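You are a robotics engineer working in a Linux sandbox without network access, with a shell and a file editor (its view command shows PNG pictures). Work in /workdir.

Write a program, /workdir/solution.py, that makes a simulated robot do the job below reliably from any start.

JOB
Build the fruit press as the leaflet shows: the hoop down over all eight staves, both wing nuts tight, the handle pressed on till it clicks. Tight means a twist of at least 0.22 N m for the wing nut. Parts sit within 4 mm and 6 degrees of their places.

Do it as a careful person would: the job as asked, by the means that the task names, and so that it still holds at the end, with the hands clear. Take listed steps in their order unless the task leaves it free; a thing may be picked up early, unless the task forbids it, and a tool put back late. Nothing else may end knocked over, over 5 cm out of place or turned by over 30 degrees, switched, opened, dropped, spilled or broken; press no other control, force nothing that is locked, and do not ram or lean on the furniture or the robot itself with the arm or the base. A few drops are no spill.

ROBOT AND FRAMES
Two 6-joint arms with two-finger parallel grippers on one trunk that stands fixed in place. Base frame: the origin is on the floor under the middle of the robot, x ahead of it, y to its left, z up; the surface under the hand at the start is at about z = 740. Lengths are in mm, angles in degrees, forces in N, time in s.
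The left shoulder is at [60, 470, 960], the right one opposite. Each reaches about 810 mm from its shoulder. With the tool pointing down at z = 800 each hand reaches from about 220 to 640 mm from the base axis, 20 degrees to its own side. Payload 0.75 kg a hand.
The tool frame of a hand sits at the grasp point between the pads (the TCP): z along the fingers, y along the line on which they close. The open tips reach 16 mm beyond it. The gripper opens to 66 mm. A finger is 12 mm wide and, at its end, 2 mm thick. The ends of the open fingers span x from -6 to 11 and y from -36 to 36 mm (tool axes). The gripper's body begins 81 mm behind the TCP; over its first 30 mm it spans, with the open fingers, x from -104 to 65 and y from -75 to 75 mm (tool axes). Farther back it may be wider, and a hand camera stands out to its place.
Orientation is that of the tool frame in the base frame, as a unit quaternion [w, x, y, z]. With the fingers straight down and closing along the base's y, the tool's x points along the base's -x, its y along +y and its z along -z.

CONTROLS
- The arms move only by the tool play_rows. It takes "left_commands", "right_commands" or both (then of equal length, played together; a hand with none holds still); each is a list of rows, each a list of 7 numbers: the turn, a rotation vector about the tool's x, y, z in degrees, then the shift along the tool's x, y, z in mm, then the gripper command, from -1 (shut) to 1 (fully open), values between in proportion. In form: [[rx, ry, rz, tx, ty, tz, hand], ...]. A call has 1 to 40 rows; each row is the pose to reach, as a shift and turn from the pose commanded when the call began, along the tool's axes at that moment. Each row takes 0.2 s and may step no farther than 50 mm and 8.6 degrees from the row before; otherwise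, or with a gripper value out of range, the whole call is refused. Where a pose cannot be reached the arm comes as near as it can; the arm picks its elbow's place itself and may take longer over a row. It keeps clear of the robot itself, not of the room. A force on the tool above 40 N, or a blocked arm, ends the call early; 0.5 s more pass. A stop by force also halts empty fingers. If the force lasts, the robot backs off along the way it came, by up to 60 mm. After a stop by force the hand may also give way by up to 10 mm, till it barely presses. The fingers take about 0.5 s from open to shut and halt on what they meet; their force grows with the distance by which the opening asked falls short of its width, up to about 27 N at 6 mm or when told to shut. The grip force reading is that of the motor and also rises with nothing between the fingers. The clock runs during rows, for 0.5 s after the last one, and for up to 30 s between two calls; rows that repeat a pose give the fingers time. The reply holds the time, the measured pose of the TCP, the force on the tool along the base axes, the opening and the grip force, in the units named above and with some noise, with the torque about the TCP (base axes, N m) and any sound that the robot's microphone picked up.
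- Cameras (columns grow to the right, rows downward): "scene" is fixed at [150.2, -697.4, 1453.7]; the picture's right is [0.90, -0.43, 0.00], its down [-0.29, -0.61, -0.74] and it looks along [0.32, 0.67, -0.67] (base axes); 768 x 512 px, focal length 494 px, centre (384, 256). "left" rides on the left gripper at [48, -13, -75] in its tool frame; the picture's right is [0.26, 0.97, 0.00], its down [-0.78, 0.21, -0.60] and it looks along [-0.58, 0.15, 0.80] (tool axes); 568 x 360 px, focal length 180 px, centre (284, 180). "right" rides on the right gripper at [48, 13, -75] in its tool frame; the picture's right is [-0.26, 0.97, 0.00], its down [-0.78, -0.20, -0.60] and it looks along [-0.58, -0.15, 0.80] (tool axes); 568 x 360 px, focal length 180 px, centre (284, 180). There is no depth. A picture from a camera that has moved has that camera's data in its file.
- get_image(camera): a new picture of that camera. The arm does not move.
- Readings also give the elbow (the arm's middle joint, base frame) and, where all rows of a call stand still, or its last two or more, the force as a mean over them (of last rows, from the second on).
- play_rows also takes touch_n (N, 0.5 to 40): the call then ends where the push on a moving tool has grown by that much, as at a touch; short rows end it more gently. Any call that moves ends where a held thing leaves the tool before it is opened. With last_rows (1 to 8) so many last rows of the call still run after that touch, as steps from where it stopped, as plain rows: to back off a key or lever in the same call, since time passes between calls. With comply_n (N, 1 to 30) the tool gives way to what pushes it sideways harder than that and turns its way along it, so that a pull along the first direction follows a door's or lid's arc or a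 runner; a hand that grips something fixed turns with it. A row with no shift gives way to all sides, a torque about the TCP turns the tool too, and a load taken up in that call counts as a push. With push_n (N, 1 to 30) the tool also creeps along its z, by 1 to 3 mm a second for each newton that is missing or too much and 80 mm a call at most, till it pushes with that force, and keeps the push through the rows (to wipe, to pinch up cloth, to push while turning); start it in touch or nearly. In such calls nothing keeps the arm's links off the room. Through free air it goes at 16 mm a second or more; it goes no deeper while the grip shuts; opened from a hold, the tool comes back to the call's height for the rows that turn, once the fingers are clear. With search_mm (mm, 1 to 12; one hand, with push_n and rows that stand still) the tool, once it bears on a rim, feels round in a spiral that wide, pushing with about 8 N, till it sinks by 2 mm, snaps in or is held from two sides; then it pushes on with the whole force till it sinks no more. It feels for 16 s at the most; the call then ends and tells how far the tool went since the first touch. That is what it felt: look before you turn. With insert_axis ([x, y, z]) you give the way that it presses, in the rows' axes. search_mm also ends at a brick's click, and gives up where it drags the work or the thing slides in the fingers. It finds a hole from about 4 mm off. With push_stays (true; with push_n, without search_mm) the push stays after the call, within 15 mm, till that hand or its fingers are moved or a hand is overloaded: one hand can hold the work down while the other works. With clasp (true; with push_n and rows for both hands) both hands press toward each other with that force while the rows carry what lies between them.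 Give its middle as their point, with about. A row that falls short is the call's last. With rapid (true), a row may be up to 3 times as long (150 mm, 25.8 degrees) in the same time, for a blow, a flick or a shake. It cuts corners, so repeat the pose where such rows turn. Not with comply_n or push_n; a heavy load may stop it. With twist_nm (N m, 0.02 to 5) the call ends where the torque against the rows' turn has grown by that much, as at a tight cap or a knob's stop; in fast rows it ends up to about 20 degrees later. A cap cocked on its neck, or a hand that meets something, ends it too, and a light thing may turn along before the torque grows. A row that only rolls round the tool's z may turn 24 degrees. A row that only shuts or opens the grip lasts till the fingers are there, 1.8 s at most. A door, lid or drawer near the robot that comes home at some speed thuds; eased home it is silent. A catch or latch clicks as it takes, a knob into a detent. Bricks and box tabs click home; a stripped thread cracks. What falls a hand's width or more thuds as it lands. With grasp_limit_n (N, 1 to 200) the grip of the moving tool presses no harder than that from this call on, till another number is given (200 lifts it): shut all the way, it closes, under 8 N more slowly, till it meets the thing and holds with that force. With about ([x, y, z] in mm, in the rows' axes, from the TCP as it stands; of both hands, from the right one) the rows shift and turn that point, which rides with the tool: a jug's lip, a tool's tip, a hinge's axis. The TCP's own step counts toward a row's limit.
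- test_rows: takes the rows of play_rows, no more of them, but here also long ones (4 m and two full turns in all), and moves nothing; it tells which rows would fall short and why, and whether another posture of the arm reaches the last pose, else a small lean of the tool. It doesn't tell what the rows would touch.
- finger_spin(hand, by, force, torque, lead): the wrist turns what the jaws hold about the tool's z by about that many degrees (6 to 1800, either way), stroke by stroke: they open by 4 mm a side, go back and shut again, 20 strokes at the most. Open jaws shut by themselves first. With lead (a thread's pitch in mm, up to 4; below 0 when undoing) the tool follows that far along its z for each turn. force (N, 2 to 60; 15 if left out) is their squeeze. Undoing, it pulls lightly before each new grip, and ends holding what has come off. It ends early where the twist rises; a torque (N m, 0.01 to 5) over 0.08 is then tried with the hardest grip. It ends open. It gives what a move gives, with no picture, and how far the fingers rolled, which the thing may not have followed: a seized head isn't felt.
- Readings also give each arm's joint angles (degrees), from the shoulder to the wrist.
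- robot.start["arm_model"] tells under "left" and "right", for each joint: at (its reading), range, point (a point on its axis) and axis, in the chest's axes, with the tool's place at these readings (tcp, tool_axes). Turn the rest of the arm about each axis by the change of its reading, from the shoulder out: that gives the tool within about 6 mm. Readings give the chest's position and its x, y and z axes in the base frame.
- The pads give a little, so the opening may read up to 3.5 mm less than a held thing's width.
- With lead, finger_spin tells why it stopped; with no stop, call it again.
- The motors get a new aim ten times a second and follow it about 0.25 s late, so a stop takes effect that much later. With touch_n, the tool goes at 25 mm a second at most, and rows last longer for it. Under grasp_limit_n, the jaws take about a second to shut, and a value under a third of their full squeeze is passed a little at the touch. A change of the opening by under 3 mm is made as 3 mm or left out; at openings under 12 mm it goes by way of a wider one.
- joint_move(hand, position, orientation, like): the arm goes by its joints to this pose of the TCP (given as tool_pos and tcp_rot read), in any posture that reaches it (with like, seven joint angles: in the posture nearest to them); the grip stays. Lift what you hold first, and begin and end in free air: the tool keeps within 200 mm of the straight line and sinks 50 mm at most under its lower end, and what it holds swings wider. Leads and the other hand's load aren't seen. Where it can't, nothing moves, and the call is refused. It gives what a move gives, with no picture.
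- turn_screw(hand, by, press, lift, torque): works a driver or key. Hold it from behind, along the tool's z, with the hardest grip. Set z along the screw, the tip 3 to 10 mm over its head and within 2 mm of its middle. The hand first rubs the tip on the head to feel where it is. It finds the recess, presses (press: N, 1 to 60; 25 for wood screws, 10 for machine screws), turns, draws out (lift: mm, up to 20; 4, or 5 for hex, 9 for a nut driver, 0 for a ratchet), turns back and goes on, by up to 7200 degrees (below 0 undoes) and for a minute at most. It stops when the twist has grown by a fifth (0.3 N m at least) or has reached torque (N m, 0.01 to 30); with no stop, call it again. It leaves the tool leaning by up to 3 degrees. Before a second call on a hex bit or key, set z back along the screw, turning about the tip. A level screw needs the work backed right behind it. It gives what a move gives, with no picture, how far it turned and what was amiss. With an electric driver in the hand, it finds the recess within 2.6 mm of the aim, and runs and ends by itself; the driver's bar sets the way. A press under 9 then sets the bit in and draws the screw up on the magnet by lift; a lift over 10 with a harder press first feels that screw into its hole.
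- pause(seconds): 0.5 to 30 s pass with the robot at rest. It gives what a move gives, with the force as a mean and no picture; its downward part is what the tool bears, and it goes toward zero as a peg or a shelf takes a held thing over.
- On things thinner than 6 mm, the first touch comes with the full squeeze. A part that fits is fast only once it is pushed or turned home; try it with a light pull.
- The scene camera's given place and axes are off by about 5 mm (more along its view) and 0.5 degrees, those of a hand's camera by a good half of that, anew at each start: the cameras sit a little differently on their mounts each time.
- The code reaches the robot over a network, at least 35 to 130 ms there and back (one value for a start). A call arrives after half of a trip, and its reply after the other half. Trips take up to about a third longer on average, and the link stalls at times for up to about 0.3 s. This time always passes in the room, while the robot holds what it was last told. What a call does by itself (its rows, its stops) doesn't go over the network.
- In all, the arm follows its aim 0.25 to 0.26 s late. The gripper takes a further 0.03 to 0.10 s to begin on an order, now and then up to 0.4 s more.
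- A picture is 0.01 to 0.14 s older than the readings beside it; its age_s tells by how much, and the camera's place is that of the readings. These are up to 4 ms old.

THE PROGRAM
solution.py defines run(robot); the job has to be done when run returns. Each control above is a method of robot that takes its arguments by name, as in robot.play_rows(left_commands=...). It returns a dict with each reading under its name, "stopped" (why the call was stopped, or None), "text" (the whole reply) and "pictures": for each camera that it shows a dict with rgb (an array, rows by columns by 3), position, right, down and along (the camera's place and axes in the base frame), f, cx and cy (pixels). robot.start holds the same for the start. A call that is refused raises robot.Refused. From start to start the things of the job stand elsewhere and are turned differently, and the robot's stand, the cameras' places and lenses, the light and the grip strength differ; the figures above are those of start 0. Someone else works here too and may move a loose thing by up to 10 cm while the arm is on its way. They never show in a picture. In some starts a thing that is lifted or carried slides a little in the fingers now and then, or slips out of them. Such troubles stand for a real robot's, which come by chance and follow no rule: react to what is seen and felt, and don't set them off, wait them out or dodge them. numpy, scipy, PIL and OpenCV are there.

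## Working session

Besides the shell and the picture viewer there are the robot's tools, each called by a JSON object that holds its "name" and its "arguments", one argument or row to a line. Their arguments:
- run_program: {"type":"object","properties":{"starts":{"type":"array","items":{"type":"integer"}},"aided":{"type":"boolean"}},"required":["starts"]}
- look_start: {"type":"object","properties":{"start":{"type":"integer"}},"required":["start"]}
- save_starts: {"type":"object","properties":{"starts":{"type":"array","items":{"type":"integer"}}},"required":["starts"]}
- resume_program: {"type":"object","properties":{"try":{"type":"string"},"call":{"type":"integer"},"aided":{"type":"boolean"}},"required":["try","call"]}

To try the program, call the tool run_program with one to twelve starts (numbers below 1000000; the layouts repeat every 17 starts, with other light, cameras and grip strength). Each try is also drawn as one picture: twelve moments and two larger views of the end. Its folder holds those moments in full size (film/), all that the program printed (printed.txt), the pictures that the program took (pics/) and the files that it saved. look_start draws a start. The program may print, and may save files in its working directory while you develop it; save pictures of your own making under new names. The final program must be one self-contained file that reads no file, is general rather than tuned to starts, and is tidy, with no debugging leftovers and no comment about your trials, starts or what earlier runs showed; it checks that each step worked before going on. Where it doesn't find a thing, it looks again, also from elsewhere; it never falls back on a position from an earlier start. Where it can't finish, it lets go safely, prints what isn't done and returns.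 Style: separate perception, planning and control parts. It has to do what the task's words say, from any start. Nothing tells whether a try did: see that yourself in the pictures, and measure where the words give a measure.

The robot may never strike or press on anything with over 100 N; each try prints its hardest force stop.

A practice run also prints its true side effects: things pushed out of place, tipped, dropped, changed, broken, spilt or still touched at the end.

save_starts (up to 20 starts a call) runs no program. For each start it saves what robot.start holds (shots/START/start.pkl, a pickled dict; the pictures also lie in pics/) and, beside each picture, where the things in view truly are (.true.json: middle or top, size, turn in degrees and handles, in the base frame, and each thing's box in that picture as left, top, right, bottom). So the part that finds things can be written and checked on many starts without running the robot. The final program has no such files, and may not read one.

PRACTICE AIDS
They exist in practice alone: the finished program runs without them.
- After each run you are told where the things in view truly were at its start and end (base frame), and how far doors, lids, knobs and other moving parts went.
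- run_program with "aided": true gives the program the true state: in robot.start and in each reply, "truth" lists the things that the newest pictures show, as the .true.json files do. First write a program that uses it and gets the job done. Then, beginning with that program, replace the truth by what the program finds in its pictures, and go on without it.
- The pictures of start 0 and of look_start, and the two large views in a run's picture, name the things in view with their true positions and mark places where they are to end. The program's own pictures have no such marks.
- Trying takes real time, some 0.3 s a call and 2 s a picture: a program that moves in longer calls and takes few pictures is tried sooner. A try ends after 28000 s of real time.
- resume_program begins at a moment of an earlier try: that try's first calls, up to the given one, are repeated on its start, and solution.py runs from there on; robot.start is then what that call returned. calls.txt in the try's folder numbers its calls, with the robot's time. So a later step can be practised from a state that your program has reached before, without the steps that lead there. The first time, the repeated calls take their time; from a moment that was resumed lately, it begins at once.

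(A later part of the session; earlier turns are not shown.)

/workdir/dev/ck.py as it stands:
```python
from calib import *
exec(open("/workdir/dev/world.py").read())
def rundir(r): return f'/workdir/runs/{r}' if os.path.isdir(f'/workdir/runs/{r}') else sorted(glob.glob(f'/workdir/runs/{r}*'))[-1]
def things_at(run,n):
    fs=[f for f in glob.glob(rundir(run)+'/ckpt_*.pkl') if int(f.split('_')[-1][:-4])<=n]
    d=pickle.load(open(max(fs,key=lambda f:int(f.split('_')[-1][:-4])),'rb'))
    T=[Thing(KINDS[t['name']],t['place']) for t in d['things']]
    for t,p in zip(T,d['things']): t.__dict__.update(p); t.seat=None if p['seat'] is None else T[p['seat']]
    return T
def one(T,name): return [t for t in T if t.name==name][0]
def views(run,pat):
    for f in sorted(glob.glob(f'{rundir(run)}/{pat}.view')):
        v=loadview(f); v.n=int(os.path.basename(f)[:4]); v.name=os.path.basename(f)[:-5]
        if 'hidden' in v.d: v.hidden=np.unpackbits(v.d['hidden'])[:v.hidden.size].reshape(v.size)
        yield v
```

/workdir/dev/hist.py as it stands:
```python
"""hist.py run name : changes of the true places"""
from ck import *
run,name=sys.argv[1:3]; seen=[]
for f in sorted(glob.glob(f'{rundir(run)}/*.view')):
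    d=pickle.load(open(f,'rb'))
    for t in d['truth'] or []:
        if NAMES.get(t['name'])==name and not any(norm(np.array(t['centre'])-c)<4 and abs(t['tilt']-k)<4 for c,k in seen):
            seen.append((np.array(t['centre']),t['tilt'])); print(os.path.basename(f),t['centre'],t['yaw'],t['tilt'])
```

```bash
cd /workdir/dev && awk '$1>=613 && $1<=645 || $1>=160 && $1<=192' ../runs/036_start13/log.txt | grep -v "stops so far': 1}$" | cut -c1-170; python3 hist.py 036_start13 stave | tail -7
```

```text
160   haul [-11.6  -3.3  -5. ] [27.1 15.   7.4] [433.1 -55.7 804. ]
161 track foot 0.69 962 moved [ 0.8  0.3 -1.1] [-0.2 -0.1 -0.3]
162   haul [-12.6  -3.4  -5. ] [27.5 15.2  7.7] [429.4 -58.7 804.7]
163 track foot 0.7 976 moved [ 1.   0.9 -0.9] [ 0.1 -0.2  0.2]
164   haul [-13.8  -3.5  -5. ] [28.9 13.1  8.1] [425.2 -61.2 805.6]
165 track foot 0.69 979 moved [ 1.1  0.1 -1.3] [-0.  -0.  -0.4]
166   haul [-14.8  -3.6  -5. ] [27.6 13.9  8. ] [421.9 -63.5 805.7]
167 track foot 0.7 980 moved [0.5 0.7 0.1] [-0.2 -0.3  0.2]
168   haul [-16.1  -3.6  -5. ] [29.6 14.3 10.3] [416.9 -67.1 806.4]
169 track foot 0.7 985 moved [ 1.   0.5 -1. ] [ 0.2 -0.   0.2]
170   haul [-16.7  -3.4  -5. ] [29.2 13.3 10.7] [412.6 -69.7 806.6]
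171 track foot 0.7 991 moved [ 1.   0.1 -0.5] [-0.2 -0.1 -0.3]
172    # play_rows ['stopped in row 2 (right hand): the held thing left the tool; the commanded pose is now the measured one'] {}
173 track foot 0.12 579 moved [  8.5 -12.3  29.2] [ 6.5  1.4 -3.1]
174   haul [0. 0. 0.] [-0.4 -0.5 -1.5] [343.4 -69.8 769.8]
176   grip 13 13.0
177   step to [343.6 -77.7 794.6] miss [ 3.   5.3 10.1] F [ 3.6  4.4 -3. ] gap 13.0
178   step to [341.4 -92.  824.3] miss [-0.2  2.3  4.3] F [ 3.2  3.1 -2.4] gap 13.0
179 track foot 0.14 1179 moved [ 9.9  0.1 24.8] [-2.2  3.9  0.2]
182 track foot 0.22 820 moved [30.  -6.5 48.8] [  4.1 -14.1  -2.8]
184 track foot 0.28 920 moved [36.8  3.7 32.5] [  2.9 -14.8  -7.5]
186 track foot 0.14 849 moved [19.   1.1 57.3] [  4.3 -13.9   2.1]
186 !! Trying again: the foot does not sit as it should.
188   step to [352.5 -45.  954.3] miss [ 0.8 -1.4 -2.4] F [ 0.6 -0.4 -2.7] gap 13.0
613   step to [428.4 230.6 785.7] miss [-0.4  0.1  0.2] F [ 0.5 -0.1 -2.6] gap 8.8
614 held stave 0.62 99 slack 1 [-2.2  0.8  1.2  2.   5.7 -1.7]
614 == LEAVE foot cost 0.01 open 34 [339.4  32.4 792.1]
616 held stave 0.62 94 slack 1 [-1.7  0.8  0.8  1.3  3.  -2. ]
616 track foot 0.54 545 moved [-2.5 -2.5 -1.1] [-0.1 -0.3  0.1]
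617   step to [337.1  29.8 815.8] miss [-0.2 -1.9  3. ] F [ 4.2 -8.   0. ] gap 8.8
618   step to [337.1  29.8 815.8] miss [-0.1 -1.6  1.6] F [ 4.7 -7.3  0.6] gap 8.8
619   step to [337.1  29.8 815.8] miss [-0.  -0.4 -0.3] F [ 4.  -8.6 -0.1] gap 8.8
620 held stave 0.53 96 slack 1 [-2.1  0.8  0.7  1.6  6.2 -2. ]
620 held stave 0.52 82 slack 3.0 [ 0.8 -1.2  1.6  0.1  2.5  0.7]
620 track foot 0.56 610 moved [-0.2  0.7  0.8] [0.2 0.1 0.1]
621   step to [336.8  30.6 811.8] miss [-0.5  1.9 -1.4] F [-4.8  8.1 -0.6] gap 8.8
622   step to [336.8  30.6 811.8] miss [ 0.8  2.3 -1.5] F [-3.1  8.1 -1.7] gap 8.8
623   step to [336.8  30.6 811.8] miss [ 1.2  1.5 -1. ] F [-3.7  7.7 -1. ] gap 8.8
624   step to [336.8  30.6 811.8] miss [ 0.6 -1.7  2.1] F [ 5.1 -9.4 -0.8] gap 8.8
625   step to [336.8  30.6 808.4] miss [-0.5 -1.2  1.3] F [ 1.3 -1.6  1.8] gap 8.8
626   step to [336.8  30.6 805.1] miss [-1.   1.2 -0.4] F [-0.6  3.1  0.7] gap 8.8
627   step to [336.8  30.6 801.8] miss [-0.9  0.8  2.2] F [-3.   4.2  4.4] gap 8.8
628   step to [336.8  30.6 801.8] miss [-0.1 -2.3  1.8] F [ 0.8 -3.7  8.6] gap 9.0
629 held stave 0.5 98 slack 1 [-2.4  0.5  0.7  0.8  7.4 -1.9]
629 held stave 0.48 106 slack 3.0 [-2.1  0.5  0.3  1.   8.1 -2.3]
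629 track foot 0.57 600 moved [ 0.1  0.2 -0.2] [-0.2  0.3 -0.2]
630   step to [336.7  30.7 788.7] miss [ -6.  -10.1  10.9] F [-2.1 -2.6 13.3] gap 9.0
632   grip 34 33.8
633   step to [327.6  18.4 899.4] miss [-0.6  2.1  1.4] F [ 0.5 -0.3 -2. ] gap 33.8
634   step to [323.3  14.  931.8] miss [ 0.9 -0.7  1. ] F [-4.9  7.6 -0.8] gap 33.8
635 track foot 0.5 701 moved [-0.  -0.2 -0.5] [ 0.3 -0.2  0. ]
635 track stave 0.29 66 moved [-3.   1.8 -1.8] [0.6 1.2 2.4]
637 track foot 0.59 514 moved [3.  0.1 0.7] [-0.5 -0.1  0.2]
637 track stave 0.35 68 moved [ 1.9 -3.7  1.1] [-0.1 -1.3 -2. ]
639 track foot 0.59 610 moved [-0.7 -0.6 -0.8] [0.4 0.  0. ]
639 track stave 0.27 69 moved [ 0.3  7.  -1.3] [ 1.7 -0.2 -0.1]
641 track foot 0.61 653 moved [ 1.1 -0.9 -0.1] [-0.   0.2 -0.2]
641 track stave 0.39 70 moved [-4.8  0.6  0.9] [-0.3  0.5 -1.8]
641 !! Trying again: the stave does not sit as it should.
643   step to [389.1 164.2 990.3] miss [-1.3  0.5 -0.3] F [-0.2 -1.  -2.7] gap 33.8
0592_foot.view [417.0, 37.0, 852.0] 141.0 1
0598_foot.view [417.0, 38.0, 840.0] 141.0 0
0614_held1_stave.view [433.0, 231.0, 837.0] -97.0 0
0616_foot.view [341.0, 32.0, 879.0] -131.0 6
0629_foot.view [341.0, 31.0, 854.0] -131.0 8
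0635_foot.view [325.0, 19.0, 841.0] -126.0 34
0635_foot.view [331.0, -10.0, 840.0] -84.0 5
```

```bash
cd /workdir && wc -l src/*.py dev/*.py
```

```text
   162 src/a_geometry.py
   113 src/b_shapes.py
   234 src/c_parts.py
   241 src/d_view.py
    69 src/e_track.py
   128 src/e_where.py
   377 src/f_plan.py
   259 src/h_control.py
   383 src/i_hands.py
   155 src/j_job.py
    19 dev/a_band.py
     9 dev/a_bias.py
    30 dev/a_err.py
    25 dev/a_err2.py
    11 dev/a_s2.py
     7 dev/a_servo.py
    87 dev/base.py
    33 dev/c_finger.py
    41 dev/c_foot.py
    17 dev/c_foot2.py
    13 dev/c_foot3.py
    14 dev/c_grip.py
    17 dev/c_head.py
    23 dev/c_nut.py
    62 dev/c_rest.py
    72 dev/calib.py
    15 dev/ck.py
    91 dev/devtools.py
    37 dev/dry.py
    39 dev/e1.py
    35 dev/e10.py
    12 dev/e11.py
    15 dev/e12.py
    26 dev/e13.py
    38 dev/e2.py
    23 dev/e3.py
    37 dev/e4.py
    23 dev/e5.py
    19 dev/e6.py
    45 dev/e7.py
    71 dev/e8.py
    48 dev/e9.py
     2 dev/ed.py
     8 dev/hist.py
    16 dev/lib.py
    18 dev/mont.py
    28 dev/plan_view.py
    14 dev/show.py
  2053 dev/sol_034.py
    28 dev/surv.py
     9 dev/t_draw.py
     9 dev/t_far.py
    20 dev/t_find.py
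    15 dev/t_guess.py
     8 dev/t_h.py
    14 dev/t_head.py
    10 dev/t_held.py
    21 dev/t_held2.py
     5 dev/t_lay.py
    17 dev/t_plan.py
    11 dev/t_rest.py
     8 dev/t_rim.py
     6 dev/t_size.py
     4 dev/t_tilt.py
    18 dev/t_vis.py
     9 dev/world.py
    11 dev/zoom.py
  5537 total
```

```bash
cd /workdir && cat src/a_geometry.py src/b_shapes.py src/c_parts.py
```

```text
"""Builds the fruit press: strainer, eight staves, hoop, head, wing nuts, handle.

Lengths are in mm, angles in degrees, poses are 4 x 4 matrices.  The file has
five parts: geometry, perception, planning, control, and the job's steps.
"""
import copy
import functools
import itertools
import math

import cv2
import numpy as np
from scipy.optimize import least_squares
from scipy.sparse.csgraph import dijkstra
from scipy.spatial.transform import Rotation

# =============================================================================
# Geometry: poses, the arms, and the shapes of the parts
# =============================================================================

HANDS = ("left", "right")
TABLE_Z = 740.0
UP = np.array([0.0, 0.0, 1.0])
inv = np.linalg.inv
norm = np.linalg.norm


def pose(rotation=np.eye(3), position=(0, 0, 0)):
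    matrix = np.eye(4)
    matrix[:3, :3], matrix[:3, 3] = rotation, position
    return matrix


def shift(x=0.0, y=0.0, z=0.0):
    return pose(position=(x, y, z))


def turn(vector):
    return pose(Rotation.from_rotvec(np.array(vector, float), degrees=True).as_matrix())


def rot_about(axis, angle):
    matrix, a, b = np.eye(4), (axis + 1) % 3, (axis + 2) % 3
    matrix[a, a] = matrix[b, b] = math.cos(math.radians(angle))
    matrix[b, a] = math.sin(math.radians(angle))
    matrix[a, b] = -matrix[b, a]
    return matrix


rot_x, rot_y, rot_z = (functools.partial(rot_about, axis) for axis in range(3))


def turns(count):
    return [rot_z(360 * k / count) for k in range(count)]


def turn_of(matrix):
    return Rotation.from_matrix(matrix[:3, :3]).as_rotvec(degrees=True)


def apply(matrix, points):
    return np.asarray(points, float) @ matrix[:3, :3].T + matrix[:3, 3]


def unit(vector):
    return vector / np.maximum(norm(vector, axis=-1, keepdims=True), 1e-9)


def heading(vector):
    return math.degrees(math.atan2(vector[1], vector[0]))


def wrap(angle, period=360.0):
    return (angle + period / 2) % period - period / 2


def angle_between(a, b):
    return np.degrees(np.arccos(np.clip(unit(a) @ unit(b), -1, 1)))


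def swing(source, target):
    """The least turn that takes one direction to another."""
    return turn(unit(np.cross(source, target)) * angle_between(source, target))


def on_table(x, y, yaw=0.0):
    return shift(x, y, TABLE_Z) @ rot_z(yaw)


def twist(matrix):
    """A small pose change as six numbers: shift, then turn."""
    return np.r_[matrix[:3, 3], turn_of(matrix)]


def untwist(vector):
    return pose(turn(vector[3:])[:3, :3], vector[:3])


def between(first, second, share):
    return first @ untwist(share * twist(inv(first) @ second))


SHOULDER = {"left": np.array([60.0, 470.0, 960.0]), "right": np.array([60.0, -470.0, 960.0])}
SENSE = {"left": -1, "right": 1}
UPPER_ARM, FOREARM, WRIST, CRANK = 305.85, 300.0, 199.8, 11.227
JOINT_RANGE = np.array([[-60, 100], [-70, 70], [20, 158], [-120, 120], [13, 123], [-170, 170.0]])
FULL_REACH = 598.0
POINTING_DOWN = pose(np.diag([-1.0, 1.0, -1.0]))


def other(hand):
    return HANDS[hand == "left"]


def elbow_of(hand, joints):
    return shift(*SHOULDER[hand]) @ rot_z(SENSE[hand] * joints[0]) @ rot_y(joints[1] + CRANK) @ shift(z=UPPER_ARM)


def forward(hand, joints):
    sense = SENSE[hand]
    wrist = elbow_of(hand, joints) @ rot_y(joints[2] - CRANK) @ shift(z=FOREARM) @ rot_z(sense * joints[3])
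    return wrist @ rot_y(joints[4]) @ rot_z(sense * joints[5]) @ shift(z=WRIST)


def jacobian(hand, joints, point):
    """The shift of a point of the tool (m) and the turn (rad) for each radian of each joint, in the base frame."""
    tool = forward(hand, joints)
    moved = [forward(hand, joints + step) for step in 0.01 * np.eye(6)]
    return np.array([[*(apply(new, point) - apply(tool, point)) / 1000, *np.radians(turn_of(new @ inv(tool)))]
                     for new in moved]).T / np.radians(0.01)


def stretch(hand, tool):
    """The distance from the shoulder to the wrist."""
    return norm(tool[:3, 3] - WRIST * tool[:3, 2] - SHOULDER[hand])


def inverse(hand, tool):
    """The joint angles for a tool pose with the elbow up; beyond reach, those of the straight arm."""
    sense = SENSE[hand]
    wrist = tool[:3, 3] - WRIST * tool[:3, 2] - SHOULDER[hand]
    bend = np.arccos(np.clip((wrist @ wrist - UPPER_ARM ** 2 - FOREARM ** 2) / (2 * UPPER_ARM * FOREARM), -1, 1))
    lean = np.degrees(np.arctan2(norm(wrist[:2]), wrist[2])
                      - np.arctan2(FOREARM * np.sin(bend), UPPER_ARM + FOREARM * np.cos(bend)))
    local = (rot_z(heading(wrist)) @ rot_y(lean + np.degrees(bend))).T @ tool
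    return np.array([sense * heading(wrist), lean - CRANK, np.degrees(bend) + CRANK, sense * heading(local[:2, 2]),
                     np.degrees(np.arccos(np.clip(local[2, 2], -1, 1))), sense * heading(local[2, :2] * (-1, 1))])


def allowed(joints):
    return bool((joints > JOINT_RANGE[:, 0]).all() and (joints < JOINT_RANGE[:, 1]).all())


def reachable(hand, tool):
    return stretch(hand, tool) <= FULL_REACH and allowed(inverse(hand, tool))


def outward(hand, point, lean=0.0, roll=0.0):
    """The tool at a point, pointing down but leaning away from its shoulder, then rolled."""
    away = heading(np.asarray(point, float) - SHOULDER[hand])
    return shift(*point) @ rot_z(away) @ rot_y(-lean) @ POINTING_DOWN @ rot_z(roll)


def loft(*rings):
    """A closed body through polygons that run counter-clockwise, seen from the last."""
    count = len(rings[0])
    faces = [list(range(count))[::-1], [count * (len(rings) - 1) + i for i in range(count)]]
    for level in range(len(rings) - 1):
        faces += band(level * count, (level + 1) * count, count)
    return np.vstack(rings).astype(float), faces


def band(first, second, count):
    return [[first + i, first + (i + 1) % count, second + (i + 1) % count, second + i] for i in range(count)]


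def circle(radius, z, count, phase=0.0):
    angles = np.radians(phase + 360.0 * np.arange(count) / count)
    return np.c_[radius * np.cos(angles), radius * np.sin(angles), np.full(count, z)]


def lathe(profile, count=24, phase=0.0):
    """A turned body; the profile lists (radius, z) from its underside round to its top."""
    return loft(*[circle(radius, z, count, phase) for radius, z in profile])


def ring(profile, count=48):
    vertices = np.vstack([circle(radius, z, count) for radius, z in profile])
    levels = len(profile)
    return vertices, [f for k in range(levels) for f in band(k * count, (k + 1) % levels * count, count)]


def prism(outline, low, high):
    return loft([(x, y, low) for x, y in outline], [(x, y, high) for x, y in outline])


def box(x0, x1, y0, y1, z0, z1):
    return prism([(x0, y0), (x1, y0), (x1, y1), (x0, y1)], z0, z1)


def placed(matrix, body):
    return apply(matrix, body[0]), body[1]


class Shape:
    """A part's surface as coloured bodies, with points strung along its edges."""

    def __init__(self, bodies, spacing=2.5):
        self.vertices = np.vstack([body[0] for _, body in bodies])
        self.colours = sorted({colour for colour, _ in bodies})
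        self.hulls, triangles, sides, start = [], [], {}, 0
        for colour, (vertices, faces) in bodies:
            self.hulls.append(slice(start, start + len(vertices)))
            for face in faces:
                corners = vertices[face]
                normal = unit(np.cross(corners, np.roll(corners, -1, 0)).sum(0))
                face = [start + i for i in face]
                tint = self.colours.index(colour)
                triangles += [(face[0], face[k], face[k + 1], tint) for k in range(1, len(face) - 1)]
                for a, b in zip(face, face[1:] + face[:1]):
                    sides.setdefault((min(a, b), max(a, b), tint), []).append(normal)
            start += len(vertices)
        self.triangles, self.triangle_tint = np.array(triangles)[:, :3], np.array(triangles)[:, 3]
        ends = np.array(list(sides))
        normals = np.array([pair[:2] for pair in sides.values()])
        spans = self.vertices[ends[:, 1]] - self.vertices[ends[:, 0]]
        counts = np.round(norm(spans, axis=1) / spacing + 0.2).astype(int)
        edge = np.repeat(np.arange(len(ends)), counts)
        self.share = np.concatenate([(np.arange(n) + 0.5) / max(n, 1) for n in counts])
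        self.ends = ends[edge, :2]
        self.points = self.vertices[ends[edge, 0]] + spans[edge] * self.share[:, None]
        self.steps = spans[edge] / counts[edge, None]
        self.normals, self.tint = normals[edge], ends[edge, 2]
        self.sharp = (self.normals[:, 0] * self.normals[:, 1]).sum(1) < np.cos(np.radians(35))
        self.centre = (self.vertices.min(0) + self.vertices.max(0)) / 2
        self.radius = norm(self.vertices - self.centre, axis=1).max()


    def cloud(self):
        """Points all over the surface, about 4 mm apart."""
        corners = self.vertices[self.triangles]
        areas = norm(np.cross(corners[:, 1] - corners[:, 0], corners[:, 2] - corners[:, 0]), axis=1) / 2
        corners = np.repeat(corners, np.round(areas / 8).astype(int), axis=0)
        shares = np.random.default_rng(0).dirichlet((1, 1, 1), len(corners))
        points = np.vstack([self.vertices, self.points, np.einsum("nk,nkj->nj", shares, corners)])
        return points[np.unique(np.floor(points / 4), axis=0, return_index=True)[1]]

    def boxes(self):
        return [box(*np.c_[self.vertices[hull].min(0), self.vertices[hull].max(0)].ravel()) for hull in self.hulls]


class Solid:
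    """Six-sided convex blocks, each with a margin round it, for measuring clearances."""

    def __init__(self, blocks):
        self.corners = np.vstack([vertices for (vertices, _), _ in blocks])
        self.margins = np.repeat([margin for _, margin in blocks], 8)
        planes = []
        for (vertices, faces), margin in blocks:
            for face in faces:
                normal = unit(np.cross(vertices[face], np.roll(vertices[face], -1, 0)).sum(0))
                planes.append([*normal, -(vertices @ normal).max() - margin])
        self.planes = np.array(planes, np.float32)

    def clearance(self, place, cloud, limit):
        corners = apply(place, self.corners)
        result = min(limit, (corners[:, 2] - self.margins).min() - TABLE_Z + 4)
        border = limit + self.margins.max()
        near = cloud[((cloud > corners.min(0) - border) & (cloud < corners.max(0) + border)).all(1)]
        if len(near):
            heights = self.planes[:, :3] @ apply(inv(place), near).T.astype(np.float32) + self.planes[:, 3:]
            result = min(result, heights.reshape(-1, 6, len(near)).max(1).min())
        return float(result)

def finger_shape(side):
    tip = [(-1.9, 0, 16.2), (8.1, 0, 16.7), (8.1, 1.6, 16.7), (-1.9, 1.6, 16.2)]
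    root = [(-26.6, 6.8, -55), (22.3, 7.3, -55), (22.3, 34.2, -55), (-25, 24, -55)]
    bodies = [loft(root, tip), box(-17.8, 21.5, 7.1, 27, -85, -55),
              placed(shift(17.8, 0, -49) @ rot_x(-90), lathe([(9.4, 7.7), (9.4, 26.5)], 16))]
    if side < 0:
        bodies = [(vertices * (1, -1, 1), [face[::-1] for face in faces]) for vertices, faces in bodies]
    return bodies


FINGERS = {side: Shape([("black", body) for body in finger_shape(side)]) for side in (1, -1)}


def fingers_at(tool, gap):
    return [(FINGERS[side], tool @ shift(y=side * gap / 2)) for side in (1, -1)]


def jaws_shape(gap):
    return Shape([("black", placed(shift(y=side * gap / 2), body))
                  for side in (1, -1) for body in finger_shape(side)], 1.5)


def gripper_blocks(hand, gap):
    camera_y = 13 * SENSE[hand]
    housing = [box(-27, 32, -72, 72, -101, -76), box(38, 65, camera_y - 13, camera_y + 13, -92, -68),
               box(-104, -20, -22, 22, -137, -97), box(-27, 27, -27, 27, -170, -101), box(-33, 33, -35, 35, -230, -170)]
    blocks = [(block, 5.0) for block in housing]
    for side in (1, -1):
        knuckle = box(8, 27, *sorted((7 * side, 27 * side)), -59, -40)
        for block in (*finger_shape(side)[:2], knuckle):
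            blocks.append((placed(shift(y=side * gap / 2), block), 0.0))
    return blocks


@functools.lru_cache(maxsize=None)
def gripper_solid(hand, gap):
    return Solid(gripper_blocks(hand, gap))


FOREARM_SOLID = Solid([(box(-28, 28, -30, 30, 0, FOREARM), 5.0)])
FINGERTIP = np.array([3.0, 0.0, 16.0])

POST_X, POST_TOP, SHOULDER_Z, RIM_RADIUS, RIM_TOP = 100.8, 211.0, 185.8, 82.4, 61.6
FLOOR_Z, WALL_TOP, POCKET_RADIUS, HOOP_Z = 49.8, 65.8, 55.2, 134.8


def foot_shape():
    """The foot; its spout is drawn on both sides, so that it does not matter which way round it stands."""
    def octagon(profile):
        return placed(rot_z(22.5), ring([(r / np.cos(np.pi / 8), z) for r, z in profile], 8))

    def wedge(inner, outer, half, z):
        return [(inner, -0.3, z), (outer, -half, z), (outer, half, z), (inner, 0.3, z)]

    def pad(inner, outer, half, z):
        return [(inner, -half, z), (outer, -half, z), (outer, half, z), (inner, half, z)]

    def spout(y, half, low, high):
        return [(-half, y, low), (half, y, low), (half, y, high), (-half, y, high)]

    red = [lathe([(75.9, 36.1), (85.4, 49.2), (85.4, RIM_TOP), (79.3, RIM_TOP), (79.3, FLOOR_Z)], 48),
           octagon([(49.9, FLOOR_Z), (49.9, 62.4), (48.2, WALL_TOP), (46.3, WALL_TOP), (46.3, FLOOR_Z)]),
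           octagon([(64.6, FLOOR_Z), (64.6, WALL_TOP), (62.8, WALL_TOP), (60.5, 62.1), (60.5, FLOOR_Z)])]
    red += [placed(same, loft(spout(-81.4, 16, 42, 59.4), spout(-112.6, 7.1, 42.5, 47))) for same in turns(2)]
    red += [placed(rot_z(22.5 + 45 * k), loft(wedge(48.3, 63.1, 6.7, 61.8), wedge(51.4, 63.6, 5.4, WALL_TOP)))
            for k in range(8)]
    red += [placed(rot_z(45 + 90 * k), loft(pad(89.4, 107.2, 9.3, 3), pad(54.5, 75.8, 12.2, 38))) for k in range(4)]
    red += [placed(rot_z(a), box(82.4, 114, -12.9, 12.9, 41.5, 59.1)) for a in (0, 180)]
    pads = [placed(rot_z(45 + 90 * k) @ shift(98.5), lathe([(14.1, 0), (14.1, 3)], 16)) for k in range(4)]
    post = lathe([(7, 59.1), (7, SHOULDER_Z), (4, SHOULDER_Z), (4, POST_TOP - 1), (3, POST_TOP)], 16)
    return Shape([("red", body) for body in red] + [("black", body) for body in pads]
                 + [("steel", placed(shift(x), post)) for x in (POST_X, -POST_X)])


def rack_shape():
    walls = [box(x - 21.9, x + 21.9, y + side * 10 - 3.3, y + side * 10 + 3.3, 11.5, 26)
             for x, y in RACK_SLOTS for side in (1, -1)]
    return Shape([("wood", body) for body in [box(-64.7, 64.7, -94.7, 94.7, 0, 11.5), *walls]])


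def head_shape():
    spindle = lathe([(7.4, 10), (7.4, PEG_ROOT), (4.9, PEG_ROOT), (4.9, 117.4), (3.5, PEG_TOP)], 16)
    holes = [("hole", placed(shift(x), lathe([(4.6, BAR_TOP - 0.1), (4.6, BAR_TOP + 0.1)], 12)))
             for x in (POST_X, -POST_X)]
    return Shape([("wood", lathe([(46.2, 0), (46.2, 10)], 40)), ("red", box(-116, 116, -14, 14, BAR_LOW, BAR_TOP)),
                  ("red", lathe([(15.9, BAR_TOP), (14, 75)])), ("steel", spindle), *holes])


def nut_shape():
    wing = prism([(8.7, 0.1), (13.7, 3.7), (21, 12.3), (19.9, 22), (13.2, 21.9), (5.2, 12)], -1.8, 1.8)
    return Shape([("brass", ring([(4.2, 0), (9.1, 0), (9.1, 12.2), (4.2, 12.2)], 16))]
                 + [("brass", placed(rot_z(a) @ rot_x(90), wing)) for a in (0, 180)], 1.5)


def handle_shape():
    def section(scale, y):
        corners = [(-5, -6), (5, -6), (7, -4), (7, 4), (5, 6), (-5, 6), (-7, 4), (-7, -4)]
        return [(x * scale, y, 10 + z * scale) for x, z in corners]

    bar = loft(section(0.75, 55), section(1, 53), section(1, -53), section(0.75, -55))
    return Shape([("black", lathe([(12.9, 0), (12.9, 19.5), (6.5, 23)], 20)), ("black", bar)], 2.0)


RACK_SLOTS = [(x, y) for x in (-35, 35) for y in (-75, -25, 25, 75)]
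BAR_LOW, BAR_TOP, PEG_ROOT, PEG_TOP, HUB_TOP = 49.5, 62.5, 105.3, 121.0, (0, 0, 23)
FOOT, RACK, HEAD, NUT, HANDLE = foot_shape(), rack_shape(), head_shape(), nut_shape(), handle_shape()
STAVE = Shape([("wood", box(-17, 17, -5, 5, 0, 100))], 2.0)
HOOP = Shape([("black", ring([(66, 0), (69.5, 0), (69.5, 18), (51.3, 18), (51.3, 15)]))])
DISC = Shape([("steel", lathe([(44.5, 0), (44.5, 2)], 40)), ("steel", lathe([(7, 2), (7, 25), (6, 26)], 16))])

UPRIGHT, NUT_ROLL = np.eye(4), 20.5


def resting(shape, turned):
    """The pose of a shape that is turned so and lies on the origin."""
    return shift(*-apply(turned, shape.centre)[:2], -apply(turned, shape.vertices)[:, 2].min()) @ turned


class Grasp:
    """A way to hold a part: the tool's pose in the part's frame.

    A lean above 0 puts the camera underneath.  Fingers that approach askew turn the part as they shut.
    With a tilt the part is left on its edge, to drop flat by itself.
    """

    def __init__(self, name, frame, width, depth, lean, skew, cost):
        self.name, self.width, self.lean, self.cost, self.skew, self.tilt = name, width, lean, cost, skew, None
        self.tool, self.approach = (frame @ rot_z(angle) @ POINTING_DOWN @ rot_y(-lean) @ shift(z=depth)
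                                    @ shift(*-FINGERTIP) for angle in (0, skew))


def pinch(name, centre, yaw, width, depth, leans, cost=0.0, best=5.0, skew=0.0, frame=UPRIGHT):
    """The grasps that close on the same spots; the tips reach so deep past the centre."""
    return [Grasp(name, frame @ shift(*centre) @ rot_z(yaw), width, depth, lean, skew,
                  cost + (0 if best is None else ((lean - best) / 25) ** 2)) for lean in leans]


def nut_grasps():
    """By the tips of its wings, also when it has rolled onto one of them; and, far out, across its body."""
    grasps = [grasp for lean in range(-140, 141, 5) for grasp in pinch(
        "tips", (0, 0, 14.5), 90, 41, 5 + 2 * max(0, 1 - abs(abs(lean) - 90) / 25), [lean], best=None)]
    grasps += [grasp for way in (1, -1) for side in (1, -1) for grasp in pinch(
        "rolled", (0, 0, 15), 90 + way * NUT_ROLL, 39.5, 8.5, side * np.arange(45, 136, 10), 1.5, None)]
    for grasp in [copy.copy(grasp) for grasp in grasps if 45 <= abs(grasp.lean) <= 75]:
        axis = grasp.tool[:3, 1] * np.sign(grasp.lean)
        edge = shift(*np.cross(axis, UP) * 9)
        grasp.tilt, grasp.cost = edge @ turn(22 * axis) @ inv(edge), grasp.cost + 2
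        grasps.append(grasp)
    return grasps + [grasp for x, y, yaw, width in ((0, 2.5, 0, 17), (-4, -1.7, 45, 36), (4, -1.7, -45, 36))
                     for flip in (0, 180) for grasp in pinch("sides", (x, y, 9), yaw + flip, width, 5, FAR_LEANS[3:], 8,
                                                             None, frame=inv(resting(NUT, rot_x(90))))]


class Kind:
    """A kind of part: shape, colour, the turns that leave it the same, how it can be held and how it can rest.

    Its outline from above fixes its turn only if no look-alike lies farther off than the angle of confusion.
    Its lips are the points that have to meet their places as it is fitted.
    """

    def __init__(self, name, shape, colour, symmetry, grasps=(), lying=(), confusion=120.0, lips=((0, 0, 0),)):
        self.name, self.shape, self.colour, self.symmetry, self.grasps = name, shape, colour, symmetry, grasps
        self.rests, self.confusion, self.lips = [UPRIGHT, *(resting(shape, way) for way in lying)], confusion, lips


FAR_LEANS = (-45, -35, -20, 0, 20, 30, 35, 40, 45, 50, 55)
KINDS = {kind.name: kind for kind in [
    Kind("foot", FOOT, "red", turns(2), confusion=20.0),
    Kind("rack", RACK, "wood", turns(2)),
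    Kind("disc", DISC, "speckled", turns(24), pinch("knob", (0, 0, 17), 0, 14, 9, range(-10, 51, 10))),
    Kind("stave", STAVE, "wood", turns(2),
         pinch("faces", (0, 0, 91), 0, 10, 10, range(-15, 41, 5))
         + pinch("edges", (0, 0, 91), 90, 34, 10, range(-15, 41, 5))),
    Kind("hoop", HOOP, "black", turns(24),
         [grasp for yaw in (90, -90) for grasp in pinch("wall", (60.4, 0, 12), yaw, 18, 6, range(-10, 41, 10))]),
    Kind("head", HEAD, "red", turns(2),
         [grasp for yaw in range(0, 180, 15) for grasp in pinch(
             "along" if abs(yaw - 90) < 20 else "across", (0, 0, 90), yaw, 15, 9, range(-10, 51, 10), best=15)],
         lips=[(POST_X, 0, BAR_LOW), (-POST_X, 0, BAR_LOW)]),
    Kind("nut", NUT, "brass", turns(2), nut_grasps(),
         [rot_x(90), rot_x(90) @ rot_z(NUT_ROLL), rot_x(90) @ rot_z(-NUT_ROLL), rot_x(126)]),
    Kind("handle", HANDLE, "black", turns(2), pinch("hub", (0, 0, 13), 90, 26, 7, range(-10, 51, 10))
         + [grasp for yaw in (68, 112) for grasp in pinch("hub", (0, 0, 15), yaw, 26, 5, range(-30, 51, 10), 2)]
         + [grasp for y in (-40, 40) for skew in (0, 25, -25, 45, -45)
            for grasp in pinch("bar", (0, y, 12), 90, 14, 5, FAR_LEANS, 8 + abs(skew) / 10, skew=skew)]),
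]}


class Thing:
    """A part as last seen.

    rest is its pose over the spot of the table that it stands on, and doubt how far off it may be.
    seat is the thing that it sits on, and entry how far it has to rise to come free of that.
    berths are those between which it was last carried.
    """

    def __init__(self, kind, place, rest=UPRIGHT, doubt=8.0):
        self.kind, self.name, self.shape, self.colour = kind, kind.name, kind.shape, kind.colour
        self.place, self.rest, self.doubt = place, rest, doubt
        self.seat, self.entry, self.berths, self.lost, self.fast = None, 0.0, [], False, False

    @property
    def centre(self):
        return apply(self.place, self.shape.centre)

    def put(self, place, seat, entry):
        """Notes that it was left in this pose."""
        self.place, self.seat, self.entry, self.doubt = place, seat, entry, 1.5
        place = seat.levelled() @ inv(seat.place) @ place if seat else place
        self.rest = shift(*-place[:2, 3], -TABLE_Z) @ place

    def levelled(self):
        """The nearest pose in which it rests as it should."""
        turned = self.place @ inv(self.rest)
        level = on_table(0, 0, heading((turned[0, 0] + turned[1, 1], turned[1, 0] - turned[0, 1]))) @ self.rest
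        return shift(*(self.centre - apply(level, self.shape.centre))[:2]) @ level

    def hunches(self):
        """Twins of it where it was last seen, and in the berths between which it was carried."""
        yield copy.copy(self)
        for berth in self.berths:
            twin = copy.copy(self)
            twin.put(berth.place, berth.base, berth.entry)
            yield twin

    def tumbled(self):
        """Twins of it in the other ways in which it may have come to rest on the same spot."""
        for rest in () if self.seat else self.kind.rests:
            rest = max((rest @ same for same in self.kind.symmetry), key=lambda rest: rest[2, :3] @ self.rest[2, :3])
            if 10 < angle_between(rest[2, :3], self.rest[2, :3]) < 50:
                twin = Thing(self.kind, self.place, rest, max(self.doubt, 3.0))
                twin.place = twin.levelled()
                yield twin
```

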